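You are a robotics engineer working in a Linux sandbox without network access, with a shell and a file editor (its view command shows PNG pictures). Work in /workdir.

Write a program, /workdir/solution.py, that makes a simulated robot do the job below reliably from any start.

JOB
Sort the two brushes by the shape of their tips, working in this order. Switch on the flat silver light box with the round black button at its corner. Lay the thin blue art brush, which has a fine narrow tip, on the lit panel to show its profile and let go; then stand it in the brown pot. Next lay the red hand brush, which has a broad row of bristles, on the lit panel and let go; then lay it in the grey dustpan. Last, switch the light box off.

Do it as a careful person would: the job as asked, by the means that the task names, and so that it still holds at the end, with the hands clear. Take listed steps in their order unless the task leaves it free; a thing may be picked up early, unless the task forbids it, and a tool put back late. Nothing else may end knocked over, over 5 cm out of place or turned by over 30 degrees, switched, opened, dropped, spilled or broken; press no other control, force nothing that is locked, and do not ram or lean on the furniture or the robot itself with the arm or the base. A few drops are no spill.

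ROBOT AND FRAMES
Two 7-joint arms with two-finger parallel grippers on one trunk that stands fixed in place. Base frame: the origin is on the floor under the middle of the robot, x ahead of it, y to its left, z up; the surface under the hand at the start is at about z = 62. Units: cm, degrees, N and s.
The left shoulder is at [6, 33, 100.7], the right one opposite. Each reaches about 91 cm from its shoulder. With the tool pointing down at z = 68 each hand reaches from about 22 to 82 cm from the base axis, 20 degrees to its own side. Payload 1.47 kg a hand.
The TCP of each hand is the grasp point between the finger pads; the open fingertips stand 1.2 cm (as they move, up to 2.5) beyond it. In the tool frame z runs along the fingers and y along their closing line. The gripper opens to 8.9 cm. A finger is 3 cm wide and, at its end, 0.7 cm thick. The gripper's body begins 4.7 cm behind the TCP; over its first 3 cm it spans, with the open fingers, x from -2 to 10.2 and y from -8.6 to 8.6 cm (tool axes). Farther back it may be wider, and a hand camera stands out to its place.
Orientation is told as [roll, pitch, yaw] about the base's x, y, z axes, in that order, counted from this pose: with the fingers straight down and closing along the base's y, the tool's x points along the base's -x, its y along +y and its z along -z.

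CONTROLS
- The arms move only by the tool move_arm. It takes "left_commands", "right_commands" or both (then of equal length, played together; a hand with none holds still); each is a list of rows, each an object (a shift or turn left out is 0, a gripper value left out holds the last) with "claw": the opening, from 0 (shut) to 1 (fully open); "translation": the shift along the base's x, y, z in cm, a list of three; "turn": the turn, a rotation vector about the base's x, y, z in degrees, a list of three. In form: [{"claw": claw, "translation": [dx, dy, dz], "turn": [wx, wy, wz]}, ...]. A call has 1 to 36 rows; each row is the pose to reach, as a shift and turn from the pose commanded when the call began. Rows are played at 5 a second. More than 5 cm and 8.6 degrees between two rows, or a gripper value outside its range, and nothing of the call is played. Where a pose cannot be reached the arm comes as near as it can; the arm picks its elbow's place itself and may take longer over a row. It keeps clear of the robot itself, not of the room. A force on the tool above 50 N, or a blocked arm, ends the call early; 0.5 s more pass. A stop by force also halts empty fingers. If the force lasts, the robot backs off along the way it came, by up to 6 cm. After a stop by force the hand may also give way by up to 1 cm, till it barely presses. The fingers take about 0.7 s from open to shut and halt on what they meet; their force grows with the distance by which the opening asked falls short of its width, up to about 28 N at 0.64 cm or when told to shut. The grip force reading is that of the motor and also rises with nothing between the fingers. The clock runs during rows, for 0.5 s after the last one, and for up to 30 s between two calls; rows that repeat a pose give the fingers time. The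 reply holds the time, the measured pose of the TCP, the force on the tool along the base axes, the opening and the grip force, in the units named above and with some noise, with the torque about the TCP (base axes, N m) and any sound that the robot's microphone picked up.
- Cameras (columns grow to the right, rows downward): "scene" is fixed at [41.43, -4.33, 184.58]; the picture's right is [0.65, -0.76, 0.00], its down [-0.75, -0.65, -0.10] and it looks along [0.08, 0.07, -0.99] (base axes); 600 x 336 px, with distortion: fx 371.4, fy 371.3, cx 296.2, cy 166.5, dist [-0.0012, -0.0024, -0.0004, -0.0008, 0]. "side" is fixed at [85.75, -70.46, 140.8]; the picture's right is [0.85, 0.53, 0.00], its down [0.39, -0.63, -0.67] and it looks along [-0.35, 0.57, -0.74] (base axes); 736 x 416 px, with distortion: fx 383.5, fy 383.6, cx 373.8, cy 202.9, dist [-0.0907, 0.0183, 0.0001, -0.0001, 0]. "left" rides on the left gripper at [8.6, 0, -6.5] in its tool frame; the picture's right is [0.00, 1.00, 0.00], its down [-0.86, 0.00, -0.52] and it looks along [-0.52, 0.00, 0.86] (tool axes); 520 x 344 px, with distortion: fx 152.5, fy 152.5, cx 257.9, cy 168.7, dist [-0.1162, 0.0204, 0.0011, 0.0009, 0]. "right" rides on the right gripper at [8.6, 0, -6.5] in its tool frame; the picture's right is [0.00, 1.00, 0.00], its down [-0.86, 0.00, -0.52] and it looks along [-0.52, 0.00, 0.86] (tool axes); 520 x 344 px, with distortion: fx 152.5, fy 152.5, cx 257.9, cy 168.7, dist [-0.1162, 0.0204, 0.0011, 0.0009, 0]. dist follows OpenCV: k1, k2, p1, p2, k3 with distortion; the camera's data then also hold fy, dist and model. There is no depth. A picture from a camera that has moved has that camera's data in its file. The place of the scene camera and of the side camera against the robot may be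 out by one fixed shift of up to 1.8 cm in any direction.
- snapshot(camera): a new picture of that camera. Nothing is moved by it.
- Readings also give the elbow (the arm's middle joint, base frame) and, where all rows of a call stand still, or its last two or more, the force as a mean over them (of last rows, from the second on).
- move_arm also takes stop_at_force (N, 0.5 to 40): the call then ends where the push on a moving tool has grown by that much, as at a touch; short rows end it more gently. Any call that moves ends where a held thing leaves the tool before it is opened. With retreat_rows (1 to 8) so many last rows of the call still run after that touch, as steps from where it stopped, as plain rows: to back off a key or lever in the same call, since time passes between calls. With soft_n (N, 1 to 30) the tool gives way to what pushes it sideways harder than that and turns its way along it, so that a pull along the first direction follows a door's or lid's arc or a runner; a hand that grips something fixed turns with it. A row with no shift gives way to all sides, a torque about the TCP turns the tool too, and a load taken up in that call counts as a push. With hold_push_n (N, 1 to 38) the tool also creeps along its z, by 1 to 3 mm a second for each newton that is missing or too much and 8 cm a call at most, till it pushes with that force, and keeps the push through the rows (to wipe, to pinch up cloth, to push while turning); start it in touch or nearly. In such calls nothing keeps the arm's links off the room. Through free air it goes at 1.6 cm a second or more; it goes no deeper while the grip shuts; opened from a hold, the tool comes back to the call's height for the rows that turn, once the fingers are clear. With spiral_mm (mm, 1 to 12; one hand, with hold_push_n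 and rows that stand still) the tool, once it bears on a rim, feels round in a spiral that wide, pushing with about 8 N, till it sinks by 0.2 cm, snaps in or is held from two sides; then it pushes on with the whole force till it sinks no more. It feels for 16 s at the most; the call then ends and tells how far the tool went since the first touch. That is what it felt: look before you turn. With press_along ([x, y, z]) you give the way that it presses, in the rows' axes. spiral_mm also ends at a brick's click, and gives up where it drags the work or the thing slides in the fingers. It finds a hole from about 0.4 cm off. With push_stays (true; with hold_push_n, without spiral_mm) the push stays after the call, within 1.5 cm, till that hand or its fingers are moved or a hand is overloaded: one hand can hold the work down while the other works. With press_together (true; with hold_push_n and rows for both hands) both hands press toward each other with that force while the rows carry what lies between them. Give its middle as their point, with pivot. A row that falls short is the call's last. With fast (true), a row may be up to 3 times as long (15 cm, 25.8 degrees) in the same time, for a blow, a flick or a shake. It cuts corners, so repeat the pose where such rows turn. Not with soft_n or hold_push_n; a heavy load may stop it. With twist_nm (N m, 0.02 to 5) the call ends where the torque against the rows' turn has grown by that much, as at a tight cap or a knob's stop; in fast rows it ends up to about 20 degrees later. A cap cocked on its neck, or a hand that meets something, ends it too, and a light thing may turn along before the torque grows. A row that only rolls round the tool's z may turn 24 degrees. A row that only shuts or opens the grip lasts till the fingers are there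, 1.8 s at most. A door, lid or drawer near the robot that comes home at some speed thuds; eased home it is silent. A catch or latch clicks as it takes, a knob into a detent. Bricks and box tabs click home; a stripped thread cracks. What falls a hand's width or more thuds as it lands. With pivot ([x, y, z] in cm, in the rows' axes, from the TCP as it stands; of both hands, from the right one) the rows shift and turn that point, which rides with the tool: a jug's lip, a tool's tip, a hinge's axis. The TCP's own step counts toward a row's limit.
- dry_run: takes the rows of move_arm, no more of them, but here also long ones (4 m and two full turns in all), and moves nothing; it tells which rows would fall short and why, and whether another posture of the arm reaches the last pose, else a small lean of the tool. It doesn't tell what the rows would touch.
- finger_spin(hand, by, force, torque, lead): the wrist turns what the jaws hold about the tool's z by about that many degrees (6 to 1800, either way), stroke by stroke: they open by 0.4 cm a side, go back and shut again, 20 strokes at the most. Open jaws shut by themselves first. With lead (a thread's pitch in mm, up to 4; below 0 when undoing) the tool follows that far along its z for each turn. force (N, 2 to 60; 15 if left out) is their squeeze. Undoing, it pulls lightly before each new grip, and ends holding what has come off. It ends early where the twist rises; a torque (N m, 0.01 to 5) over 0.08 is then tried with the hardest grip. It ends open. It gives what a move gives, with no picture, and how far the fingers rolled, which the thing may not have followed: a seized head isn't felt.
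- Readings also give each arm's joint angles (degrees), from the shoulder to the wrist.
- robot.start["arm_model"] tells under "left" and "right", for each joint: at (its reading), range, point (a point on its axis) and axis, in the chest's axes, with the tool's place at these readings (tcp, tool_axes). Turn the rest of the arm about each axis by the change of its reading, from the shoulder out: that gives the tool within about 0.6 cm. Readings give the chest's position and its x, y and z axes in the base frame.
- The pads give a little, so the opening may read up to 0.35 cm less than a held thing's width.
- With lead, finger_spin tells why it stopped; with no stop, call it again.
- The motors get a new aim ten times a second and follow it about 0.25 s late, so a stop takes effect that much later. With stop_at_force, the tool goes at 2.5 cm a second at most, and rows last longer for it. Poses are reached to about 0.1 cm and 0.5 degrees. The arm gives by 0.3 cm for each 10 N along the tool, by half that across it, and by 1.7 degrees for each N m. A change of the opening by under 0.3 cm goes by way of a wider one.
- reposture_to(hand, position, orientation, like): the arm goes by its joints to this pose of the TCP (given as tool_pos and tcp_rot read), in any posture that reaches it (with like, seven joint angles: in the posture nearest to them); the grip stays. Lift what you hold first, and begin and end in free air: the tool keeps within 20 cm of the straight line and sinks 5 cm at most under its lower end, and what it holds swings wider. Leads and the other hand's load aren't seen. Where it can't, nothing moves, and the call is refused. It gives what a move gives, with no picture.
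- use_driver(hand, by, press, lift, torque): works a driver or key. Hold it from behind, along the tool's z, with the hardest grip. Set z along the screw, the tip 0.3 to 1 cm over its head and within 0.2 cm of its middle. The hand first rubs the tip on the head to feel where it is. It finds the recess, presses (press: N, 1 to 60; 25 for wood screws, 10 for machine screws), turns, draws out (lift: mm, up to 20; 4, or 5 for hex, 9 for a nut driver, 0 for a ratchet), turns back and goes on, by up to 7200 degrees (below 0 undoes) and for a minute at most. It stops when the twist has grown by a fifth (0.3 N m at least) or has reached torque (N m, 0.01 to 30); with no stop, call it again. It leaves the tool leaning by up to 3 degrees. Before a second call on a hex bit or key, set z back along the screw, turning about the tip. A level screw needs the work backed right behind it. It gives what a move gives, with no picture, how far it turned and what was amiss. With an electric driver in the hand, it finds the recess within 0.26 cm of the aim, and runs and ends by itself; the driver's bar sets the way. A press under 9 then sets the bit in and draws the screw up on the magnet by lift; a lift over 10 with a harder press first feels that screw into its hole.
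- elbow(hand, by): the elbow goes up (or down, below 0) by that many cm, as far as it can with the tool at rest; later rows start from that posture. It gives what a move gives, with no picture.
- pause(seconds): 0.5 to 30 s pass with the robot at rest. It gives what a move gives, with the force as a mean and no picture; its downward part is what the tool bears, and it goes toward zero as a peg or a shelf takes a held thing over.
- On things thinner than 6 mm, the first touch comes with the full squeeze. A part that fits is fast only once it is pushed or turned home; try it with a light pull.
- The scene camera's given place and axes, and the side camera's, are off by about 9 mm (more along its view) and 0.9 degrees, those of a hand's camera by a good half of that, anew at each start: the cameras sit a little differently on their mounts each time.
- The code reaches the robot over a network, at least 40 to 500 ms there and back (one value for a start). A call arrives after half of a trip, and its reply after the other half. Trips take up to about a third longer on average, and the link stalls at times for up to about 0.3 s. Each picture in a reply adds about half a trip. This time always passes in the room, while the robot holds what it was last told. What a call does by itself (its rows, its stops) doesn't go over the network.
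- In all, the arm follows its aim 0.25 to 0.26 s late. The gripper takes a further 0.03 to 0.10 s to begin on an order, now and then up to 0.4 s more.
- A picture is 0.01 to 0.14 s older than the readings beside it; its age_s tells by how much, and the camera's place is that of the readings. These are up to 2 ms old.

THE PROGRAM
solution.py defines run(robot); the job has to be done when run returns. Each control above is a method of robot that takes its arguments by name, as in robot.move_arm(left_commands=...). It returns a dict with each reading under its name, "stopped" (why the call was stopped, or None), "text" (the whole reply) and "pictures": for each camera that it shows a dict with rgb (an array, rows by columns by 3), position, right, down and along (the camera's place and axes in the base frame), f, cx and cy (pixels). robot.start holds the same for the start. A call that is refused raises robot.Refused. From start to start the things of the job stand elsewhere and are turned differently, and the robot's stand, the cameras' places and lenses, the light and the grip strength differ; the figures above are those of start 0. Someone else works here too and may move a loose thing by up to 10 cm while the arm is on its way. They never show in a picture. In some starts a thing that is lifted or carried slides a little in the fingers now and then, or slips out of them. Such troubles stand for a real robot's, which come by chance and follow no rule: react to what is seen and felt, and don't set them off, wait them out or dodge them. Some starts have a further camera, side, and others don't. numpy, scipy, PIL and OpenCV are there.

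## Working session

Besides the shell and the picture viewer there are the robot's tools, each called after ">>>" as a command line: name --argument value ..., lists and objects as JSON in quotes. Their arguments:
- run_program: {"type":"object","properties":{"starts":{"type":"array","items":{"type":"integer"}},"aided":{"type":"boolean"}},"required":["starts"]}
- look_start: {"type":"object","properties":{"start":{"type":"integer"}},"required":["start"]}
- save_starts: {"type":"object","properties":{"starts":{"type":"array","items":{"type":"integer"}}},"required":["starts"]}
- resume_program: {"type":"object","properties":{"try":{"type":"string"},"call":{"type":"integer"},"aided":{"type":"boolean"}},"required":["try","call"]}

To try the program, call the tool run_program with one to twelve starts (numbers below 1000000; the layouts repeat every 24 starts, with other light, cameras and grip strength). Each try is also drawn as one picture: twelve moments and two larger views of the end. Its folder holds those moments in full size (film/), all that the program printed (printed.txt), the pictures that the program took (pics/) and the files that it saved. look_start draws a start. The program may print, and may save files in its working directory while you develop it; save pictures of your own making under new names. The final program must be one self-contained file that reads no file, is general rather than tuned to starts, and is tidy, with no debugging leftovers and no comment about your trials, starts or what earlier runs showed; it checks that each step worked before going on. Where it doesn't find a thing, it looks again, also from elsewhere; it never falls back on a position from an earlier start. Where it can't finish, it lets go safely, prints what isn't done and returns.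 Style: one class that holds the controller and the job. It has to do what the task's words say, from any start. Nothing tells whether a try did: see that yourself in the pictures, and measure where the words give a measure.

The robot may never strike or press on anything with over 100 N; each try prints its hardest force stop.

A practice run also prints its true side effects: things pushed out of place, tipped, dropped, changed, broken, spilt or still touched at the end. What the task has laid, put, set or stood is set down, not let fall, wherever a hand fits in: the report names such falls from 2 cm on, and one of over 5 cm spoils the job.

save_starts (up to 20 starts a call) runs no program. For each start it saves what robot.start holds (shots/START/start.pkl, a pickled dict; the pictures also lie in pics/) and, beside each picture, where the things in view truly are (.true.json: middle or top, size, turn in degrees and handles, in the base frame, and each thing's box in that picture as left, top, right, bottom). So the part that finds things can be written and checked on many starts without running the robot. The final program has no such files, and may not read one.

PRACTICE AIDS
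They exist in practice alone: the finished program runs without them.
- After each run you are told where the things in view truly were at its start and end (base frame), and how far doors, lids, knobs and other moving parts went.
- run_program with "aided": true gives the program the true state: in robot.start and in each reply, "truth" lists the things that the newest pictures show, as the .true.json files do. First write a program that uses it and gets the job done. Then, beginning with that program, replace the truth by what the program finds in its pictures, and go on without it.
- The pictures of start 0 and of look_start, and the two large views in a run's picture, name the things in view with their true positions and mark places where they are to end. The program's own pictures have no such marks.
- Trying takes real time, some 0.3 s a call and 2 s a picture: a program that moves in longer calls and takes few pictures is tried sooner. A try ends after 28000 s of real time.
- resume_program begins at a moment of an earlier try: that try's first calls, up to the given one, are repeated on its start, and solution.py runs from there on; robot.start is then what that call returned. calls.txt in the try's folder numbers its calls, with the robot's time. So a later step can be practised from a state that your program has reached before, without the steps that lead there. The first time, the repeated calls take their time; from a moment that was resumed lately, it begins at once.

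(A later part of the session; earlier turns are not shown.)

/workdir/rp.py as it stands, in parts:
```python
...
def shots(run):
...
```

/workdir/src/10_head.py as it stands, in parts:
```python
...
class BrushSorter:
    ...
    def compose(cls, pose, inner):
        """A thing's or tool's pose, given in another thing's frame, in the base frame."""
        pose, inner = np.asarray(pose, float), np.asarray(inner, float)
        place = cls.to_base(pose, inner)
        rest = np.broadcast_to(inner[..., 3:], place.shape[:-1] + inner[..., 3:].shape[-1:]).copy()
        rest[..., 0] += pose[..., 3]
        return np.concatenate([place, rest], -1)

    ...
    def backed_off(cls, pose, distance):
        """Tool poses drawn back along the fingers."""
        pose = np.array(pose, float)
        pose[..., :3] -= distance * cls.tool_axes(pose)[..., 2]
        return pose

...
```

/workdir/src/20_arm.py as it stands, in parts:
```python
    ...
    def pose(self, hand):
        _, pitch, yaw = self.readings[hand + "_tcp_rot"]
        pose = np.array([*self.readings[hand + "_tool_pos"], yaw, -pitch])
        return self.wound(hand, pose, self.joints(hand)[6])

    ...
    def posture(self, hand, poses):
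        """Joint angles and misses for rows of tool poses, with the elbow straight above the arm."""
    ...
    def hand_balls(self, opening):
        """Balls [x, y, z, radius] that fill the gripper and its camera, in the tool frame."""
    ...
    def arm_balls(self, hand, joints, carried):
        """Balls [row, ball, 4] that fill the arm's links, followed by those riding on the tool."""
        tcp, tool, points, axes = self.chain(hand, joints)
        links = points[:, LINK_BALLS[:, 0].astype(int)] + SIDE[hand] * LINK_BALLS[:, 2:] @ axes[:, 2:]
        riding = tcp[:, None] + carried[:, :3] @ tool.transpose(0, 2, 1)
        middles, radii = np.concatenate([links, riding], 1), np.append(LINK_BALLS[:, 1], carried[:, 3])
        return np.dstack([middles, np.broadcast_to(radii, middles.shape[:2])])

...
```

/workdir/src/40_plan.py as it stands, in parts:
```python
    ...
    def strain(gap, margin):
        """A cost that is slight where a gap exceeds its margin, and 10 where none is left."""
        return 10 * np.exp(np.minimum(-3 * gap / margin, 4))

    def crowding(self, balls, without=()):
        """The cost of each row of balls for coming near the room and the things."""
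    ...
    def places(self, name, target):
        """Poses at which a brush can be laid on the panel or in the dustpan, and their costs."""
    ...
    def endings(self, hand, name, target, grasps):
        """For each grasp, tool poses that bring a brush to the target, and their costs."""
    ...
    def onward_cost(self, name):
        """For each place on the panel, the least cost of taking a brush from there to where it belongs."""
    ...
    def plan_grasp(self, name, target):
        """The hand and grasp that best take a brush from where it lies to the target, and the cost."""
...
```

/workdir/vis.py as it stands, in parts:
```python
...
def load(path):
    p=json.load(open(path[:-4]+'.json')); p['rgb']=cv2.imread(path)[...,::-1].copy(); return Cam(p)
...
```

View /workdir/runs/016_start2/film.png

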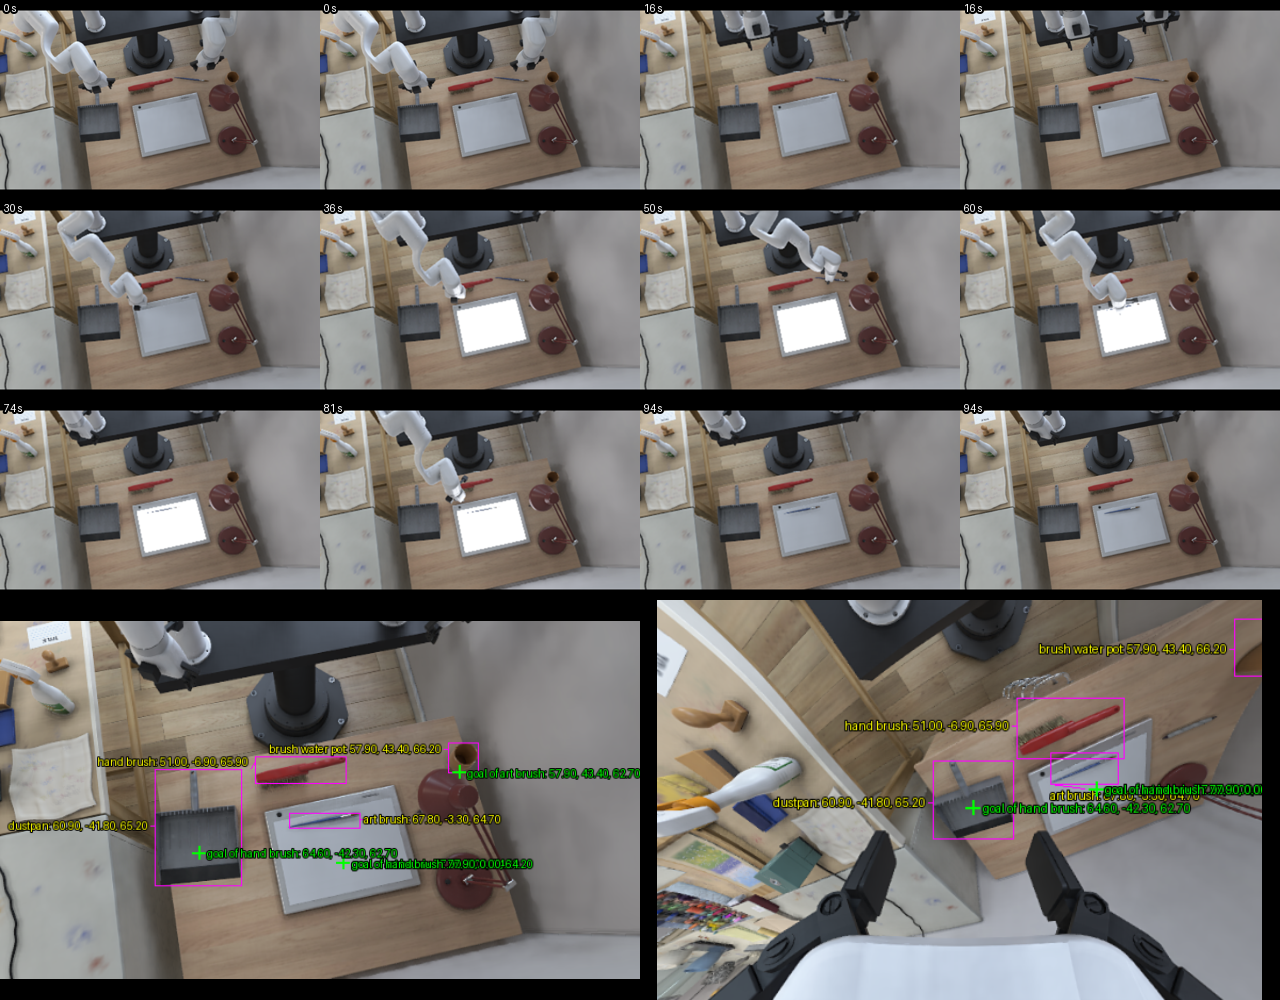

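```bash
cd /workdir && cat > bd.py <<'E'
from rp import *
def breakdown(B,hand,pose,opening,without,carried=None):
    q,miss=B.posture(hand,pose[None]); carried=B.hand_balls(opening) if carried is None else carried
    low,high=B.arms[hand]['range'].T
    room=np.minimum(q-low,high-q); room[:,3]=np.minimum(q[:,3]-40,room[:,3])
    balls=B.arm_balls(hand,q,carried); out={'q':q[0].round().tolist(),'lim':B.strain(room,18).sum().round(1),'miss':(10*miss[0]).round(1)}
    for n in B.things:
        if n in without: continue
        c=B.crowding(balls,[m for m in B.things if m!=n])[0]
        if c>0.2:
            per=B.crowding(balls[0][:,None],[m for m in B.things if m!=n]); out[n]=(round(c,1),int(per.argmax()))
    return out
def state(run,call):
    for e in shots(run):
        if e['call']==call: return e['make']()[0]
E
cat > /tmp/a.py <<'E'
import sys; sys.path.insert(0,'/workdir')
from bd import *
B=state('016_start2',31); B.form['art brush']='art brush'
print(B.things)
c,h,g=B.plan_grasp('art brush','pot'); print(c,h,g)
p=B.compose(B.things['art brush'],g)
for d in (0,5,12): print(d,breakdown(B,h,B.backed_off(p,d),3,('art brush','light box')))
ends,cost=B.endings(h,'art brush','pot',g[None]); print(cost.round(1)); e=ends[0,cost[0].argmin()]; print(e)
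for r in (0,10.5):
  for d in (0,5,12): print(r,d,breakdown(B,h,B.backed_off(e+[0,0,r,0,0],d),3,('art brush',)))
pl,pc=B.places('art brush','light box'); oc=B.onward_cost('art brush')
for i in np.argsort(oc)[:12]: print(pl[i],pc[i].round(1),oc[i].round(1))
E
python3 /tmp/a.py
```

```text
{'robot': array([0., 0., 0., 0.]), 'light box': array([76.6, -0.3, 62. , -0.5]), 'desk': array([ 76.2,  -2.7,  62. , 359.1]), 'pot': array([57.6, 43. , 62. ,  0. ]), 'dustpan': array([ 60. , -41.5,  62. , 352.7]), 'hand brush': array([ 51.3,  -6.8,  62. , 271. ]), 'art brush': array([67.8, -2.8, 64.2, 86.8]), 'lamp': array([74.3, 24.8, 99.3,  0. ])}
12.267778421106652 left [  1.4   0.    2.9   0.  -22. ]
0 {'q': [24.0, 68.0, 0.0, 63.0, 30.0, 45.0, -89.0], 'lim': np.float64(0.2), 'miss': np.float64(0.0), 'lamp': (np.float64(1.1), 10)}
5 {'q': [23.0, 61.0, 0.0, 69.0, 29.0, 47.0, -90.0], 'lim': np.float64(0.1), 'miss': np.float64(0.0), 'lamp': (np.float64(3.7), 10)}
12 {'q': [20.0, 52.0, 0.0, 74.0, 27.0, 51.0, -90.0], 'lim': np.float64(0.0), 'miss': np.float64(0.0), 'lamp': (np.float64(10.2), 12)}
[[123.8  76.3  96.5  12.7   0.5   0.8   3.4  49.1 367.8 958.1 995.4 740.1 673.8 790.1 817.2 843.1 869.8 536.1 331.2 331.2 331.2 201.  200.9  65.1]]
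[57.9 43.6 75.6 60.  56. ]
0 0 {'q': [3.0, 31.0, 0.0, 125.0, -99.0, 48.0, -29.0], 'lim': np.float64(0.0), 'miss': np.float64(0.0), 'desk': (np.float64(0.2), 13)}
0 5 {'q': [8.0, 24.0, 0.0, 131.0, -93.0, 51.0, -31.0], 'lim': np.float64(0.0), 'miss': np.float64(0.0)}
0 12 {'q': [17.0, 15.0, 0.0, 136.0, -83.0, 55.0, -35.0], 'lim': np.float64(0.0), 'miss': np.float64(0.0)}
10.5 0 {'q': [3.0, 14.0, 0.0, 130.0, -89.0, 48.0, -45.0], 'lim': np.float64(0.0), 'miss': np.float64(0.0), 'desk': (np.float64(0.2), 13)}
10.5 5 {'q': [9.0, 8.0, 0.0, 134.0, -82.0, 51.0, -48.0], 'lim': np.float64(0.0), 'miss': np.float64(0.0)}
10.5 12 {'q': [18.0, -0.0, 0.0, 137.0, -72.0, 58.0, -52.0], 'lim': np.float64(0.0), 'miss': np.float64(0.0)}
[ 77.6  -3.3  64.2 149.5] 0.7 1.3
[ 75.6  -6.3  64.2 134.5] 0.7 1.3
[ 77.6  -0.3  64.2 149.5] 0.7 1.3
[ 77.7   8.7  64.2 209.5] 0.7 1.6
[ 77.6   2.7  64.2 149.5] 0.7 1.8
[ 73.6  -6.3  64.2 119.5] 0.7 2.0
[ 77.6  -3.3  64.2 134.5] 0.1 2.2
[ 79.6  -6.3  64.2 134.5] 0.9 2.6
[ 79.6  -3.3  64.2 134.5] 0.9 3.7
[ 77.6  -0.3  64.2 134.5] 0.1 4.3
[ 75.6  -6.3  64.2 119.5] 0.7 4.4
[ 75.7   5.7  64.2 134.5] 0.7 5.3
```

```bash
cd /workdir && python3 - <<'E'
import cv2,numpy as np,json
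ims=[cv2.resize(cv2.imread(f'runs/016_start2/pics/{f}'),(780,516)) for f in sorted(__import__('os').listdir('runs/016_start2/pics')) if f.endswith('png') and ('left' in f or 'right' in f)][2:6]
cv2.imwrite('v/a.jpg',np.vstack([np.hstack(ims[:2]),np.hstack(ims[2:])]))
E
python3 -c "
import json;d=json.load(open('/workdir/shots/2/pics/000_scene.true.json')) if __import__('os').path.exists('/workdir/shots/2/pics/000_scene.true.json') else None;print(str(d)[:1500])"; ls shots/2/pics
```

```text
{'time_s': 0.0, 'things': [{'name': 'light box power button', 'centre': [63.0, -16.5, 64.2], 'handles': [[63.0, -16.5, 64.4]], 'moves': 'slides', 'axis': [0.0, 0.0, -1.0], 'now': -0.0, 'shut_open': [0.0, 0.2]}, {'name': 'art brush', 'centre': [51.3, 19.8, 62.5], 'size': [22.5, 0.9, 1.0], 'yaw': 71.0, 'tilt': 0, 'foot_top_z': [62.0, 63.0], 'box': [327, 125, 392, 133]}, {'name': 'light box top', 'top': [77.9, 0.0, 64.2], 'size': [37.0, 25.2], 'yaw': -90.0}, {'name': 'brush water pot', 'centre': [57.9, 43.4, 66.2], 'size': [7.6, 7.4, 8.5], 'yaw': 119.0, 'tilt': 0, 'foot_top_z': [62.0, 70.5], 'box': [420, 114, 448, 142]}, {'name': 'hand brush', 'centre': [51.0, -6.9, 65.9], 'size': [28.4, 3.6, 7.8], 'yaw': -90.0, 'tilt': 0, 'foot_top_z': [62.0, 69.8], 'handles': [[51.0, 1.6, 68.3]], 'box': [239, 127, 324, 152]}, {'name': 'dustpan', 'centre': [60.9, -41.8, 65.2], 'size': [34.3, 24.5, 6.4], 'yaw': -7.0, 'tilt': 0, 'foot_top_z': [62.0, 68.4], 'handles': [[49.1, -40.4, 66.9]], 'box': [145, 155, 226, 248]}, {'name': 'paper blending stump', 'centre': [71.0, 33.0, 62.7], 'size': [14.5, 1.4, 1.4], 'yaw': -90.0, 'tilt': 0, 'foot_top_z': [62.0, 63.4]}, {'name': 'desk lamp', 'centre': [85.5, 30.0, 84.8], 'size': [17.0, 37.4, 45.6], 'yaw': -65.0, 'tilt': 0, 'foot_top_z': [62.0, 107.6], 'box': [392,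 139, 484, 271]}, {'name': 'light box', 'centre': [77.0, 0.0, 63.1], 'size': [42.0, 32.0, 2.2], 'yaw': -90.0, 'tilt': 0, 'foot_top_z': [62.0, 64.2], 'box': [248, 154, 394, 275]}]}
000_left.json
000_left.png
000_left.true.json
000_right.json
000_right.png
000_right.true.json
000_scene.json
000_scene.png
000_scene.true.json
000_side.json
000_side.png
000_side.true.json
```

View /workdir/v/a.jpg

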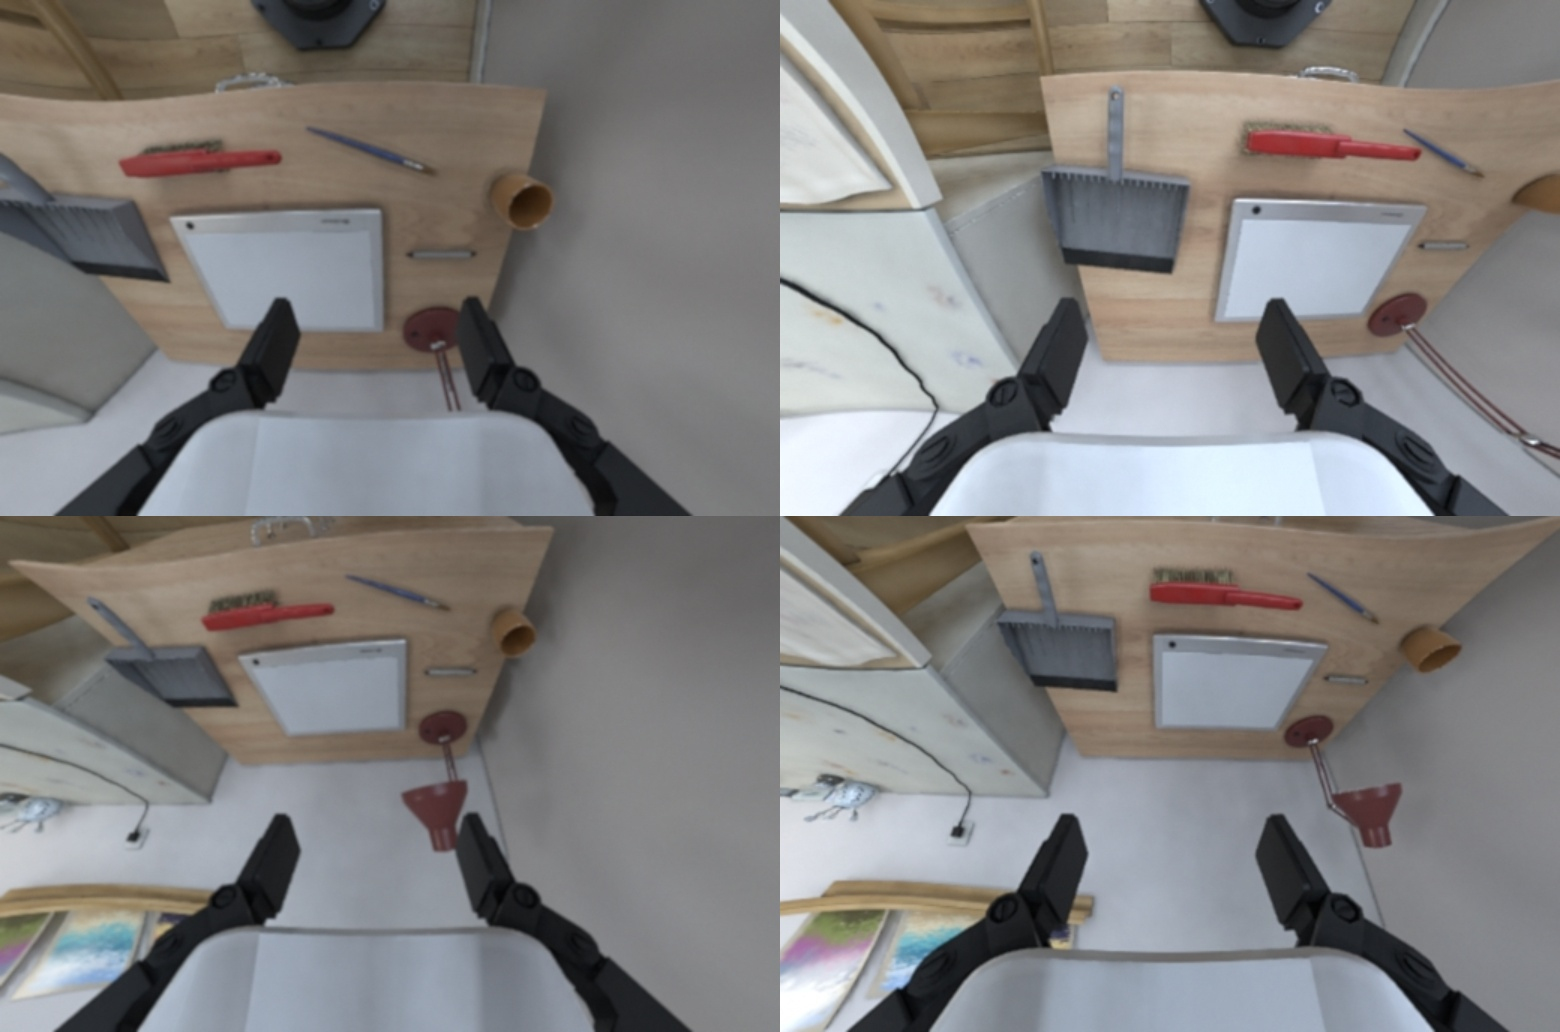

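```bash
cd /workdir && cat > /tmp/a.py <<'E'
import sys; sys.path.insert(0,'/workdir')
from bd import *
B=state('016_start2',18); B.form['art brush']='art brush'
print(B.things)
pl,pc=B.places('art brush','light box'); oc=B.onward_cost('art brush')
for y in np.unique(pl[:,3].round()):
    m=pl[:,3].round()==y; i=np.flatnonzero(m)[oc[m].argmin()]
    g=np.array([1.4,0,2.9,0,-22]); p=B.compose(pl[i],g)
    print(y,m.sum(),pl[i],oc[i].round(1),[breakdown(B,'left',B.backed_off(p,d),3,('art brush','light box')) for d in (0,12)])
E
python3 /tmp/a.py | sed 's/np.float64//g' | cut -c1-330
```

```text
{'robot': array([0., 0., 0., 0.]), 'light box': array([76.6, -0.3, 62. , -0.5]), 'desk': array([ 76.2,  -2.7,  62. , 359.1]), 'pot': array([57.6, 43. , 62. ,  0. ]), 'dustpan': array([ 60. , -41.5,  62. , 352.7]), 'hand brush': array([ 51. ,  -7. ,  62. , 269.6]), 'art brush': array([51.2, 19.4, 62. , 70.5]), 'lamp': array([74.3
30.0 5 [77.6 -0.3 64.2 29.5] 14.0 [{'q': [20.0, 95.0, 0.0, 5.0, 13.0, 91.0, -132.0], 'lim': (546.2), 'miss': (126.7), 'lamp': ((187.1), 10)}, {'q': [17.0, 87.0, 0.0, 5.0, 12.0, 98.0, -133.0], 'lim': (546.0), 'miss': (148.3), 'lamp': ((271.1), 10)}]
45.0 7 [77.6 -0.3 64.2 44.5] 14.0 [{'q': [19.0, 96.0, 0.0, 5.0, 16.0, 87.0, -119.0], 'lim': (546.2), 'miss': (108.2), 'lamp': ((271.1), 10)}, {'q': [16.0, 87.0, 0.0, 5.0, 15.0, 95.0, -120.0], 'lim': (546.0), 'miss': (122.2), 'lamp': ((271.1), 10)}]
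60.0 14 [73.6 -0.3 64.2 59.5] 14.0 [{'q': [19.0, 97.0, 0.0, 7.0, 20.0, 81.0, -106.0], 'lim': (546.3), 'miss': (51.1), 'lamp': ((68.0), 10)}, {'q': [15.0, 89.0, 0.0, 5.0, 20.0, 91.0, -106.0], 'lim': (546.1), 'miss': (53.4), 'lamp': ((271.1), 10)}]
75.0 8 [71.6 -0.3 64.2 74.5] 14.0 [{'q': [20.0, 85.0, 0.0, 31.0, 24.0, 65.0, -96.0], 'lim': (47.7), 'miss': (6.7), 'lamp': ((23.7), 10)}, {'q': [16.0, 73.0, 0.0, 34.0, 23.0, 74.0, -96.0], 'lim': (26.3), 'miss': (0.0), 'lamp': ((271.1), 10)}]
90.0 14 [67.6 -3.2 64.2 89.5] 7.3 [{'q': [25.0, 67.0, 0.0, 65.0, 30.0, 43.0, -87.0], 'lim': (0.2), 'miss': (0.0), 'lamp': ((0.7), 10)}, {'q': [21.0, 50.0, 0.0, 77.0, 28.0, 49.0, -87.0], 'lim': (0.0), 'miss': (0.0), 'lamp': ((6.3), 12)}]
105.0 6 [ 77.6  -3.3  64.2 104.5] 14.0 [{'q': [22.0, 97.0, 0.0, 10.0, 19.0, 60.0, -61.0], 'lim': (546.3), 'miss': (28.4), 'lamp': ((9.2), 10)}, {'q': [19.0, 69.0, 0.0, 44.0, 22.0, 56.0, -67.0], 'lim': (5.3), 'miss': (0.0), 'lamp': ((166.5), 10)}]
120.0 10 [ 73.6  -6.3  64.2 119.5] 2.0 [{'q': [27.0, 78.0, 0.0, 48.0, 20.0, 37.0, -47.0], 'lim': (2.8), 'miss': (0.0), 'lamp': ((0.4), 10)}, {'q': [25.0, 53.0, 0.0, 74.0, 21.0, 36.0, -51.0], 'lim': (0.0), 'miss': (0.0), 'lamp': ((1.1), 10)}]
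135.0 10 [ 75.6  -6.3  64.2 134.5] 1.3 [{'q': [28.0, 82.0, 0.0, 41.0, 11.0, 36.0, -25.0], 'lim': (8.4), 'miss': (0.0), 'lamp': ((0.4), 10)}, {'q': [27.0, 54.0, 0.0, 74.0, 13.0, 31.0, -28.0], 'lim': (0.0), 'miss': (0.0), 'lamp': ((0.7), 10)}]
150.0 3 [ 77.6  -3.3  64.2 149.5] 1.3 [{'q': [27.0, 82.0, 0.0, 41.0, 3.0, 35.0, -6.0], 'lim': (8.4), 'miss': (0.0), 'lamp': ((1.1), 10)}, {'q': [26.0, 54.0, 0.0, 76.0, 3.0, 29.0, -7.0], 'lim': (0.0), 'miss': (0.0), 'lamp': ((1.2), 10)}]
210.0 2 [ 77.7   8.7  64.2 209.5] 1.6 [{'q': [23.0, 75.0, 0.0, 51.0, -26.0, 43.0, 70.0], 'lim': (1.7), 'miss': (0.0), 'lamp': ((13.6), 10)}, {'q': [26.0, 54.0, 0.0, 71.0, -26.0, 45.0, 73.0], 'lim': (0.1), 'miss': (0.0), 'lamp': ((1.4), 10)}]
225.0 8 [ 75.6  -3.3  64.2 224.5] 14.0 [{'q': [35.0, 97.0, 0.0, 8.0, -21.0, 71.0, 85.0], 'lim': (546.3), 'miss': (44.8)}, {'q': [38.0, 89.0, 0.0, 5.0, -21.0, 82.0, 85.0], 'lim': (546.1), 'miss': (27.8)}]
240.0 8 [ 81.6   2.6  64.2 239.5] 14.0 [{'q': [29.0, 97.0, 0.0, 5.0, -20.0, 76.0, 92.0], 'lim': (546.3), 'miss': (88.0), 'lamp': ((0.5), 10)}, {'q': [32.0, 89.0, 0.0, 5.0, -20.0, 86.0, 93.0], 'lim': (546.1), 'miss': (80.0)}]
255.0 6 [ 81.6  -0.4  64.2 254.5] 14.0 [{'q': [30.0, 96.0, 0.0, 5.0, -17.0, 83.0, 107.0], 'lim': (546.2), 'miss': (125.4)}, {'q': [33.0, 88.0, 0.0, 5.0, -16.0, 91.0, 108.0], 'lim': (546.0), 'miss': (131.0)}]
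270.0 8 [ 67.6   2.8  64.2 269.5] 14.0 [{'q': [34.0, 96.0, 0.0, 8.0, -18.0, 88.0, 125.0], 'lim': (546.2), 'miss': (23.4)}, {'q': [37.0, 88.0, 0.0, 5.0, -17.0, 99.0, 125.0], 'lim': (546.0), 'miss': (40.3)}]
285.0 8 [ 77.6   2.7  64.2 284.5] 14.0 [{'q': [28.0, 95.0, 0.0, 5.0, -13.0, 91.0, 134.0], 'lim': (546.2), 'miss': (118.1), 'lamp': ((0.7), 10)}, {'q': [30.0, 87.0, 0.0, 5.0, -12.0, 99.0, 135.0], 'lim': (546.0), 'miss': (140.6)}]
300.0 12 [ 73.6   2.7  64.2 299.5] 14.0 [{'q': [28.0, 95.0, 0.0, 5.0, -10.0, 95.0, 148.0], 'lim': (546.3), 'miss': (100.8), 'lamp': ((0.7), 10)}, {'q': [30.0, 87.0, 0.0, 5.0, -9.0, 102.0, 149.0], 'lim': (546.2), 'miss': (129.1), 'lamp': ((0.3), 10)}]
315.0 8 [ 79.6  -3.3  64.2 314.5] 14.0 [{'q': [28.0, 93.0, 0.0, 5.0, -4.0, 95.0, 163.0], 'lim': (547.5), 'miss': (180.1), 'lamp': ((0.8), 10)}, {'q': [29.0, 86.0, 0.0, 5.0, -4.0, 101.0, 163.0], 'lim': (547.5), 'miss': (212.0), 'lamp': ((0.5), 10)}]
330.0 3 [ 77.6  -6.3  64.2 329.5] 14.0 [{'q': [29.0, 93.0, 0.0, 5.0, -0.0, 96.0, 179.0], 'lim': (564.1), 'miss': (180.0), 'lamp': ((0.5), 10)}, {'q': [29.0, 86.0, 0.0, 5.0, -0.0, 101.0, 179.0], 'lim': (564.1), 'miss': (213.4), 'lamp': ((0.5), 10)}]
```

```bash
cd /workdir && cat > /tmp/a.py <<'E'
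import pickle,glob,numpy as np
np.set_printoptions(precision=1,suppress=True,linewidth=200)
L={}
for f in sorted(glob.glob('runs/*/record.pkl')):
    s=int(f.split('start')[1].split('/')[0]); r=pickle.load(open(f,'rb'))
    for e in r['log']:
        t=e['state']['things']
        if all(k in t for k in ('lamp','pot','dustpan','art brush','hand brush')) and e['call']>9: L[s%24]=(t,r['start']); break
pickle.dump(L,open('layouts.pkl','wb'))
for s in sorted(L): t=L[s][0]; print(s,*[t[k][[0,1,3]] for k in ('light box','pot','dustpan','art brush','hand brush')],t['lamp'][:3])
E
python3 /tmp/a.py; cat > /tmp/b.py <<'E'
import sys; sys.path.insert(0,'/workdir')
from bd import *
B=state('016_start2',18)
for r in (76,78,80,82,83,84,85):
    p=np.array([r*np.cos(np.radians(20)),r*np.sin(np.radians(20)),68,0,0]); q,m=B.posture('left',p[None]); print(r,q,m)
E
python3 /tmp/b.py
```

```text
0 [67.5 10.  -0. ] [38.9 52.9  0. ] [ 58.4 -29.4 345.4] [46.7 25.7 81.1] [ 41.5   3.5 271. ] [68.  36.9 98.7]
1 [71.8 11.3 -0.6] [52.2 48.   0. ] [ 66.7 -28.1  10.7] [38.1 31.3 90.6] [ 46.4   3.2 270.9] [ 71.4  35.6 100.5]
2 [ 73.3   0.4 359.1] [57.6 43.   0. ] [ 60.1 -42.  353.2] [51.2 19.8 70.6] [ 50.9  -7.1 270. ] [74.3 24.8 99.3]
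3 [ 70.8   9.8 360. ] [53.4 46.8  0. ] [ 61.2 -27.7   0.7] [ 40.1  13.6 265.3] [ 45.6   3.  270.2] [73.3 37.6 97.4]
4 [77.8  4.4  0.1] [53.9 39.   0. ] [ 56.7 -34.6  16.5] [ 48.   22.9 317.4] [ 51.1  -1.9 269.9] [78.6 31.8 98.1]
5 [ 71.1   9.6 360. ] [42.2 41.3  0. ] [ 76.5 -32.  173.8] [ 39.3  18.9 275.5] [ 45.6 -12.2 112. ] [74.4 38.8 95.9]
6 [77.  -0.3 -1. ] [56.9 40.4  0. ] [ 59.8 -40.1  10.7] [51.3 27.3 -0.1] [ 54.5   4.4 260.4] [78.4 26.7 98.2]
7 [71.5  7.   0.4] [42.1 38.6  0. ] [ 73.3 -34.4  -1.3] [44.3 23.8 46.2] [ 45.9  -2.6 270.1] [71.4 31.2 98.8]
8 [77.9 10.5 -0.5] [59.4 36.9  0. ] [ 72.  -27.3 185.4] [ 48.3  19.8 307.1] [ 48.3  -7.3 268.1] [78.  36.4 98.9]
9 [71.7  9.8 -0. ] [51.  49.8  0. ] [ 82.1 -30.8 161.4] [37.9  4.8 90. ] [ 46.3   2.8 269.9] [73.4 36.3 98.4]
10 [71.3 10.4  0.3] [41.8 52.7  0. ] [ 63.8 -27.2   0.1] [ 40.4  29.4 272.7] [ 46.    2.9 270.1] [74.7 38.5 96.6]
11 [71.   9.5  0.4] [41.4 53.5  0. ] [ 61.7 -31.4 356.8] [51.6 15.7 86.5] [ 45.9   3.  270.1] [75.  38.8 96.5]
12 [72.3 -0.3 -0. ] [48.6 20.4  0. ] [ 66.9 -42.3   0.3] [ 41.7   5.6 267.8] [ 46.   -7.5 270.5] [73.  26.5 98.3]
13 [68.4  6.3 -0.2] [47.  44.4  0. ] [ 54.8 -30.7   3.3] [ 34.4  24.8 270.6] [ 45.    0.1 277.9] [66.5 31.4 98.8]
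14 [ 66.7  -0.5 360. ] [42.2 38.1  0. ] [ 63.7 -36.9 353.6] [ 37.7  21.7 223.7] [ 36.4 -18.7  79.8] [67.5 26.2 97.5]
15 [ 54.  -47.  315.2] [69.3 -7.   0. ] [ 31.1 -81.3 308.2] [ 36.3 -17.3 231.3] [ 30.4 -34.  224.3] [ 72.7 -28.6  98.5]
16 [67.2 -0.8  0.1] [48.4 38.1  0. ] [ 59.5 -37.4  -0.2] [ 36.6  23.6 238.7] [ 37.7  -4.3 260.9] [68.3 27.1 97.1]
17 [72.5 -1.9  0.6] [46.  32.6  0. ] [ 63.5 -36.8   0.2] [ 51.1  13.3 259.7] [ 41.5  -5.  275. ] [73.1 26.8 97.1]
18 [76.6 -0.6  0.5] [46.3 39.3  0. ] [ 70.8 -38.6   0.4] [44.7  5.4 86.4] [ 50.2  -7.6 269.8] [77.9 26.4 97.7]
19 [71.5  5.  -0.9] [52.1 45.1  0. ] [ 78.8 -34.6 166.1] [ 38.5   8.8 275.4] [ 45.9  -1.7 269.9] [71.5 30.2 98.3]
20 [70.3  1.2  0.1] [54.2 37.1  0. ] [ 54.7 -41.4 352.2] [ 43.1  14.7 269.9] [ 49.6  -1.2 258.7] [70.  25.5 99.1]
21 [67.5  5.8 -0.5] [42.6 45.   0. ] [ 50.2 -37.6 179.3] [ 38.1  19.4 270.3] [ 46.9  12.3 268.1] [68.  32.4 97.4]
22 [ 79.    3.8 359.3] [52.4 37.5  0. ] [ 81.8 -33.3 187.4] [44.2 10.3 83.6] [ 51.2 -18.8 258.5] [77.  30.7 97.9]
23 [71.5  9.3  0.8] [45.9 50.3  0. ] [ 63.3 -33.8   0.8] [ 43.3  24.8 270.1] [ 45.7   2.5 270.4] [71.4 35.3 98.4]
76 [[   6.1   60.2    0.    73.3   -0.    46.4 -173.9]] [0.]
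78 [[   5.4   64.4    0.    65.3   -0.    50.3 -174.6]] [0.]
80 [[   4.7   69.7    0.    55.3   -0.    55.  -175.3]] [0.]
82 [[   4.    77.5    0.    40.4   -0.    62.1 -176. ]] [0.]
83 [[   3.7   86.9    0.    22.9   -0.    70.  -176.3]] [0.1]
84 [[   3.3   89.2    0.    18.5   -0.    72.1 -176.6]] [1.4]
85 [[   3.    95.     0.     7.7   -0.    76.8 -176.9]] [2.1]
```

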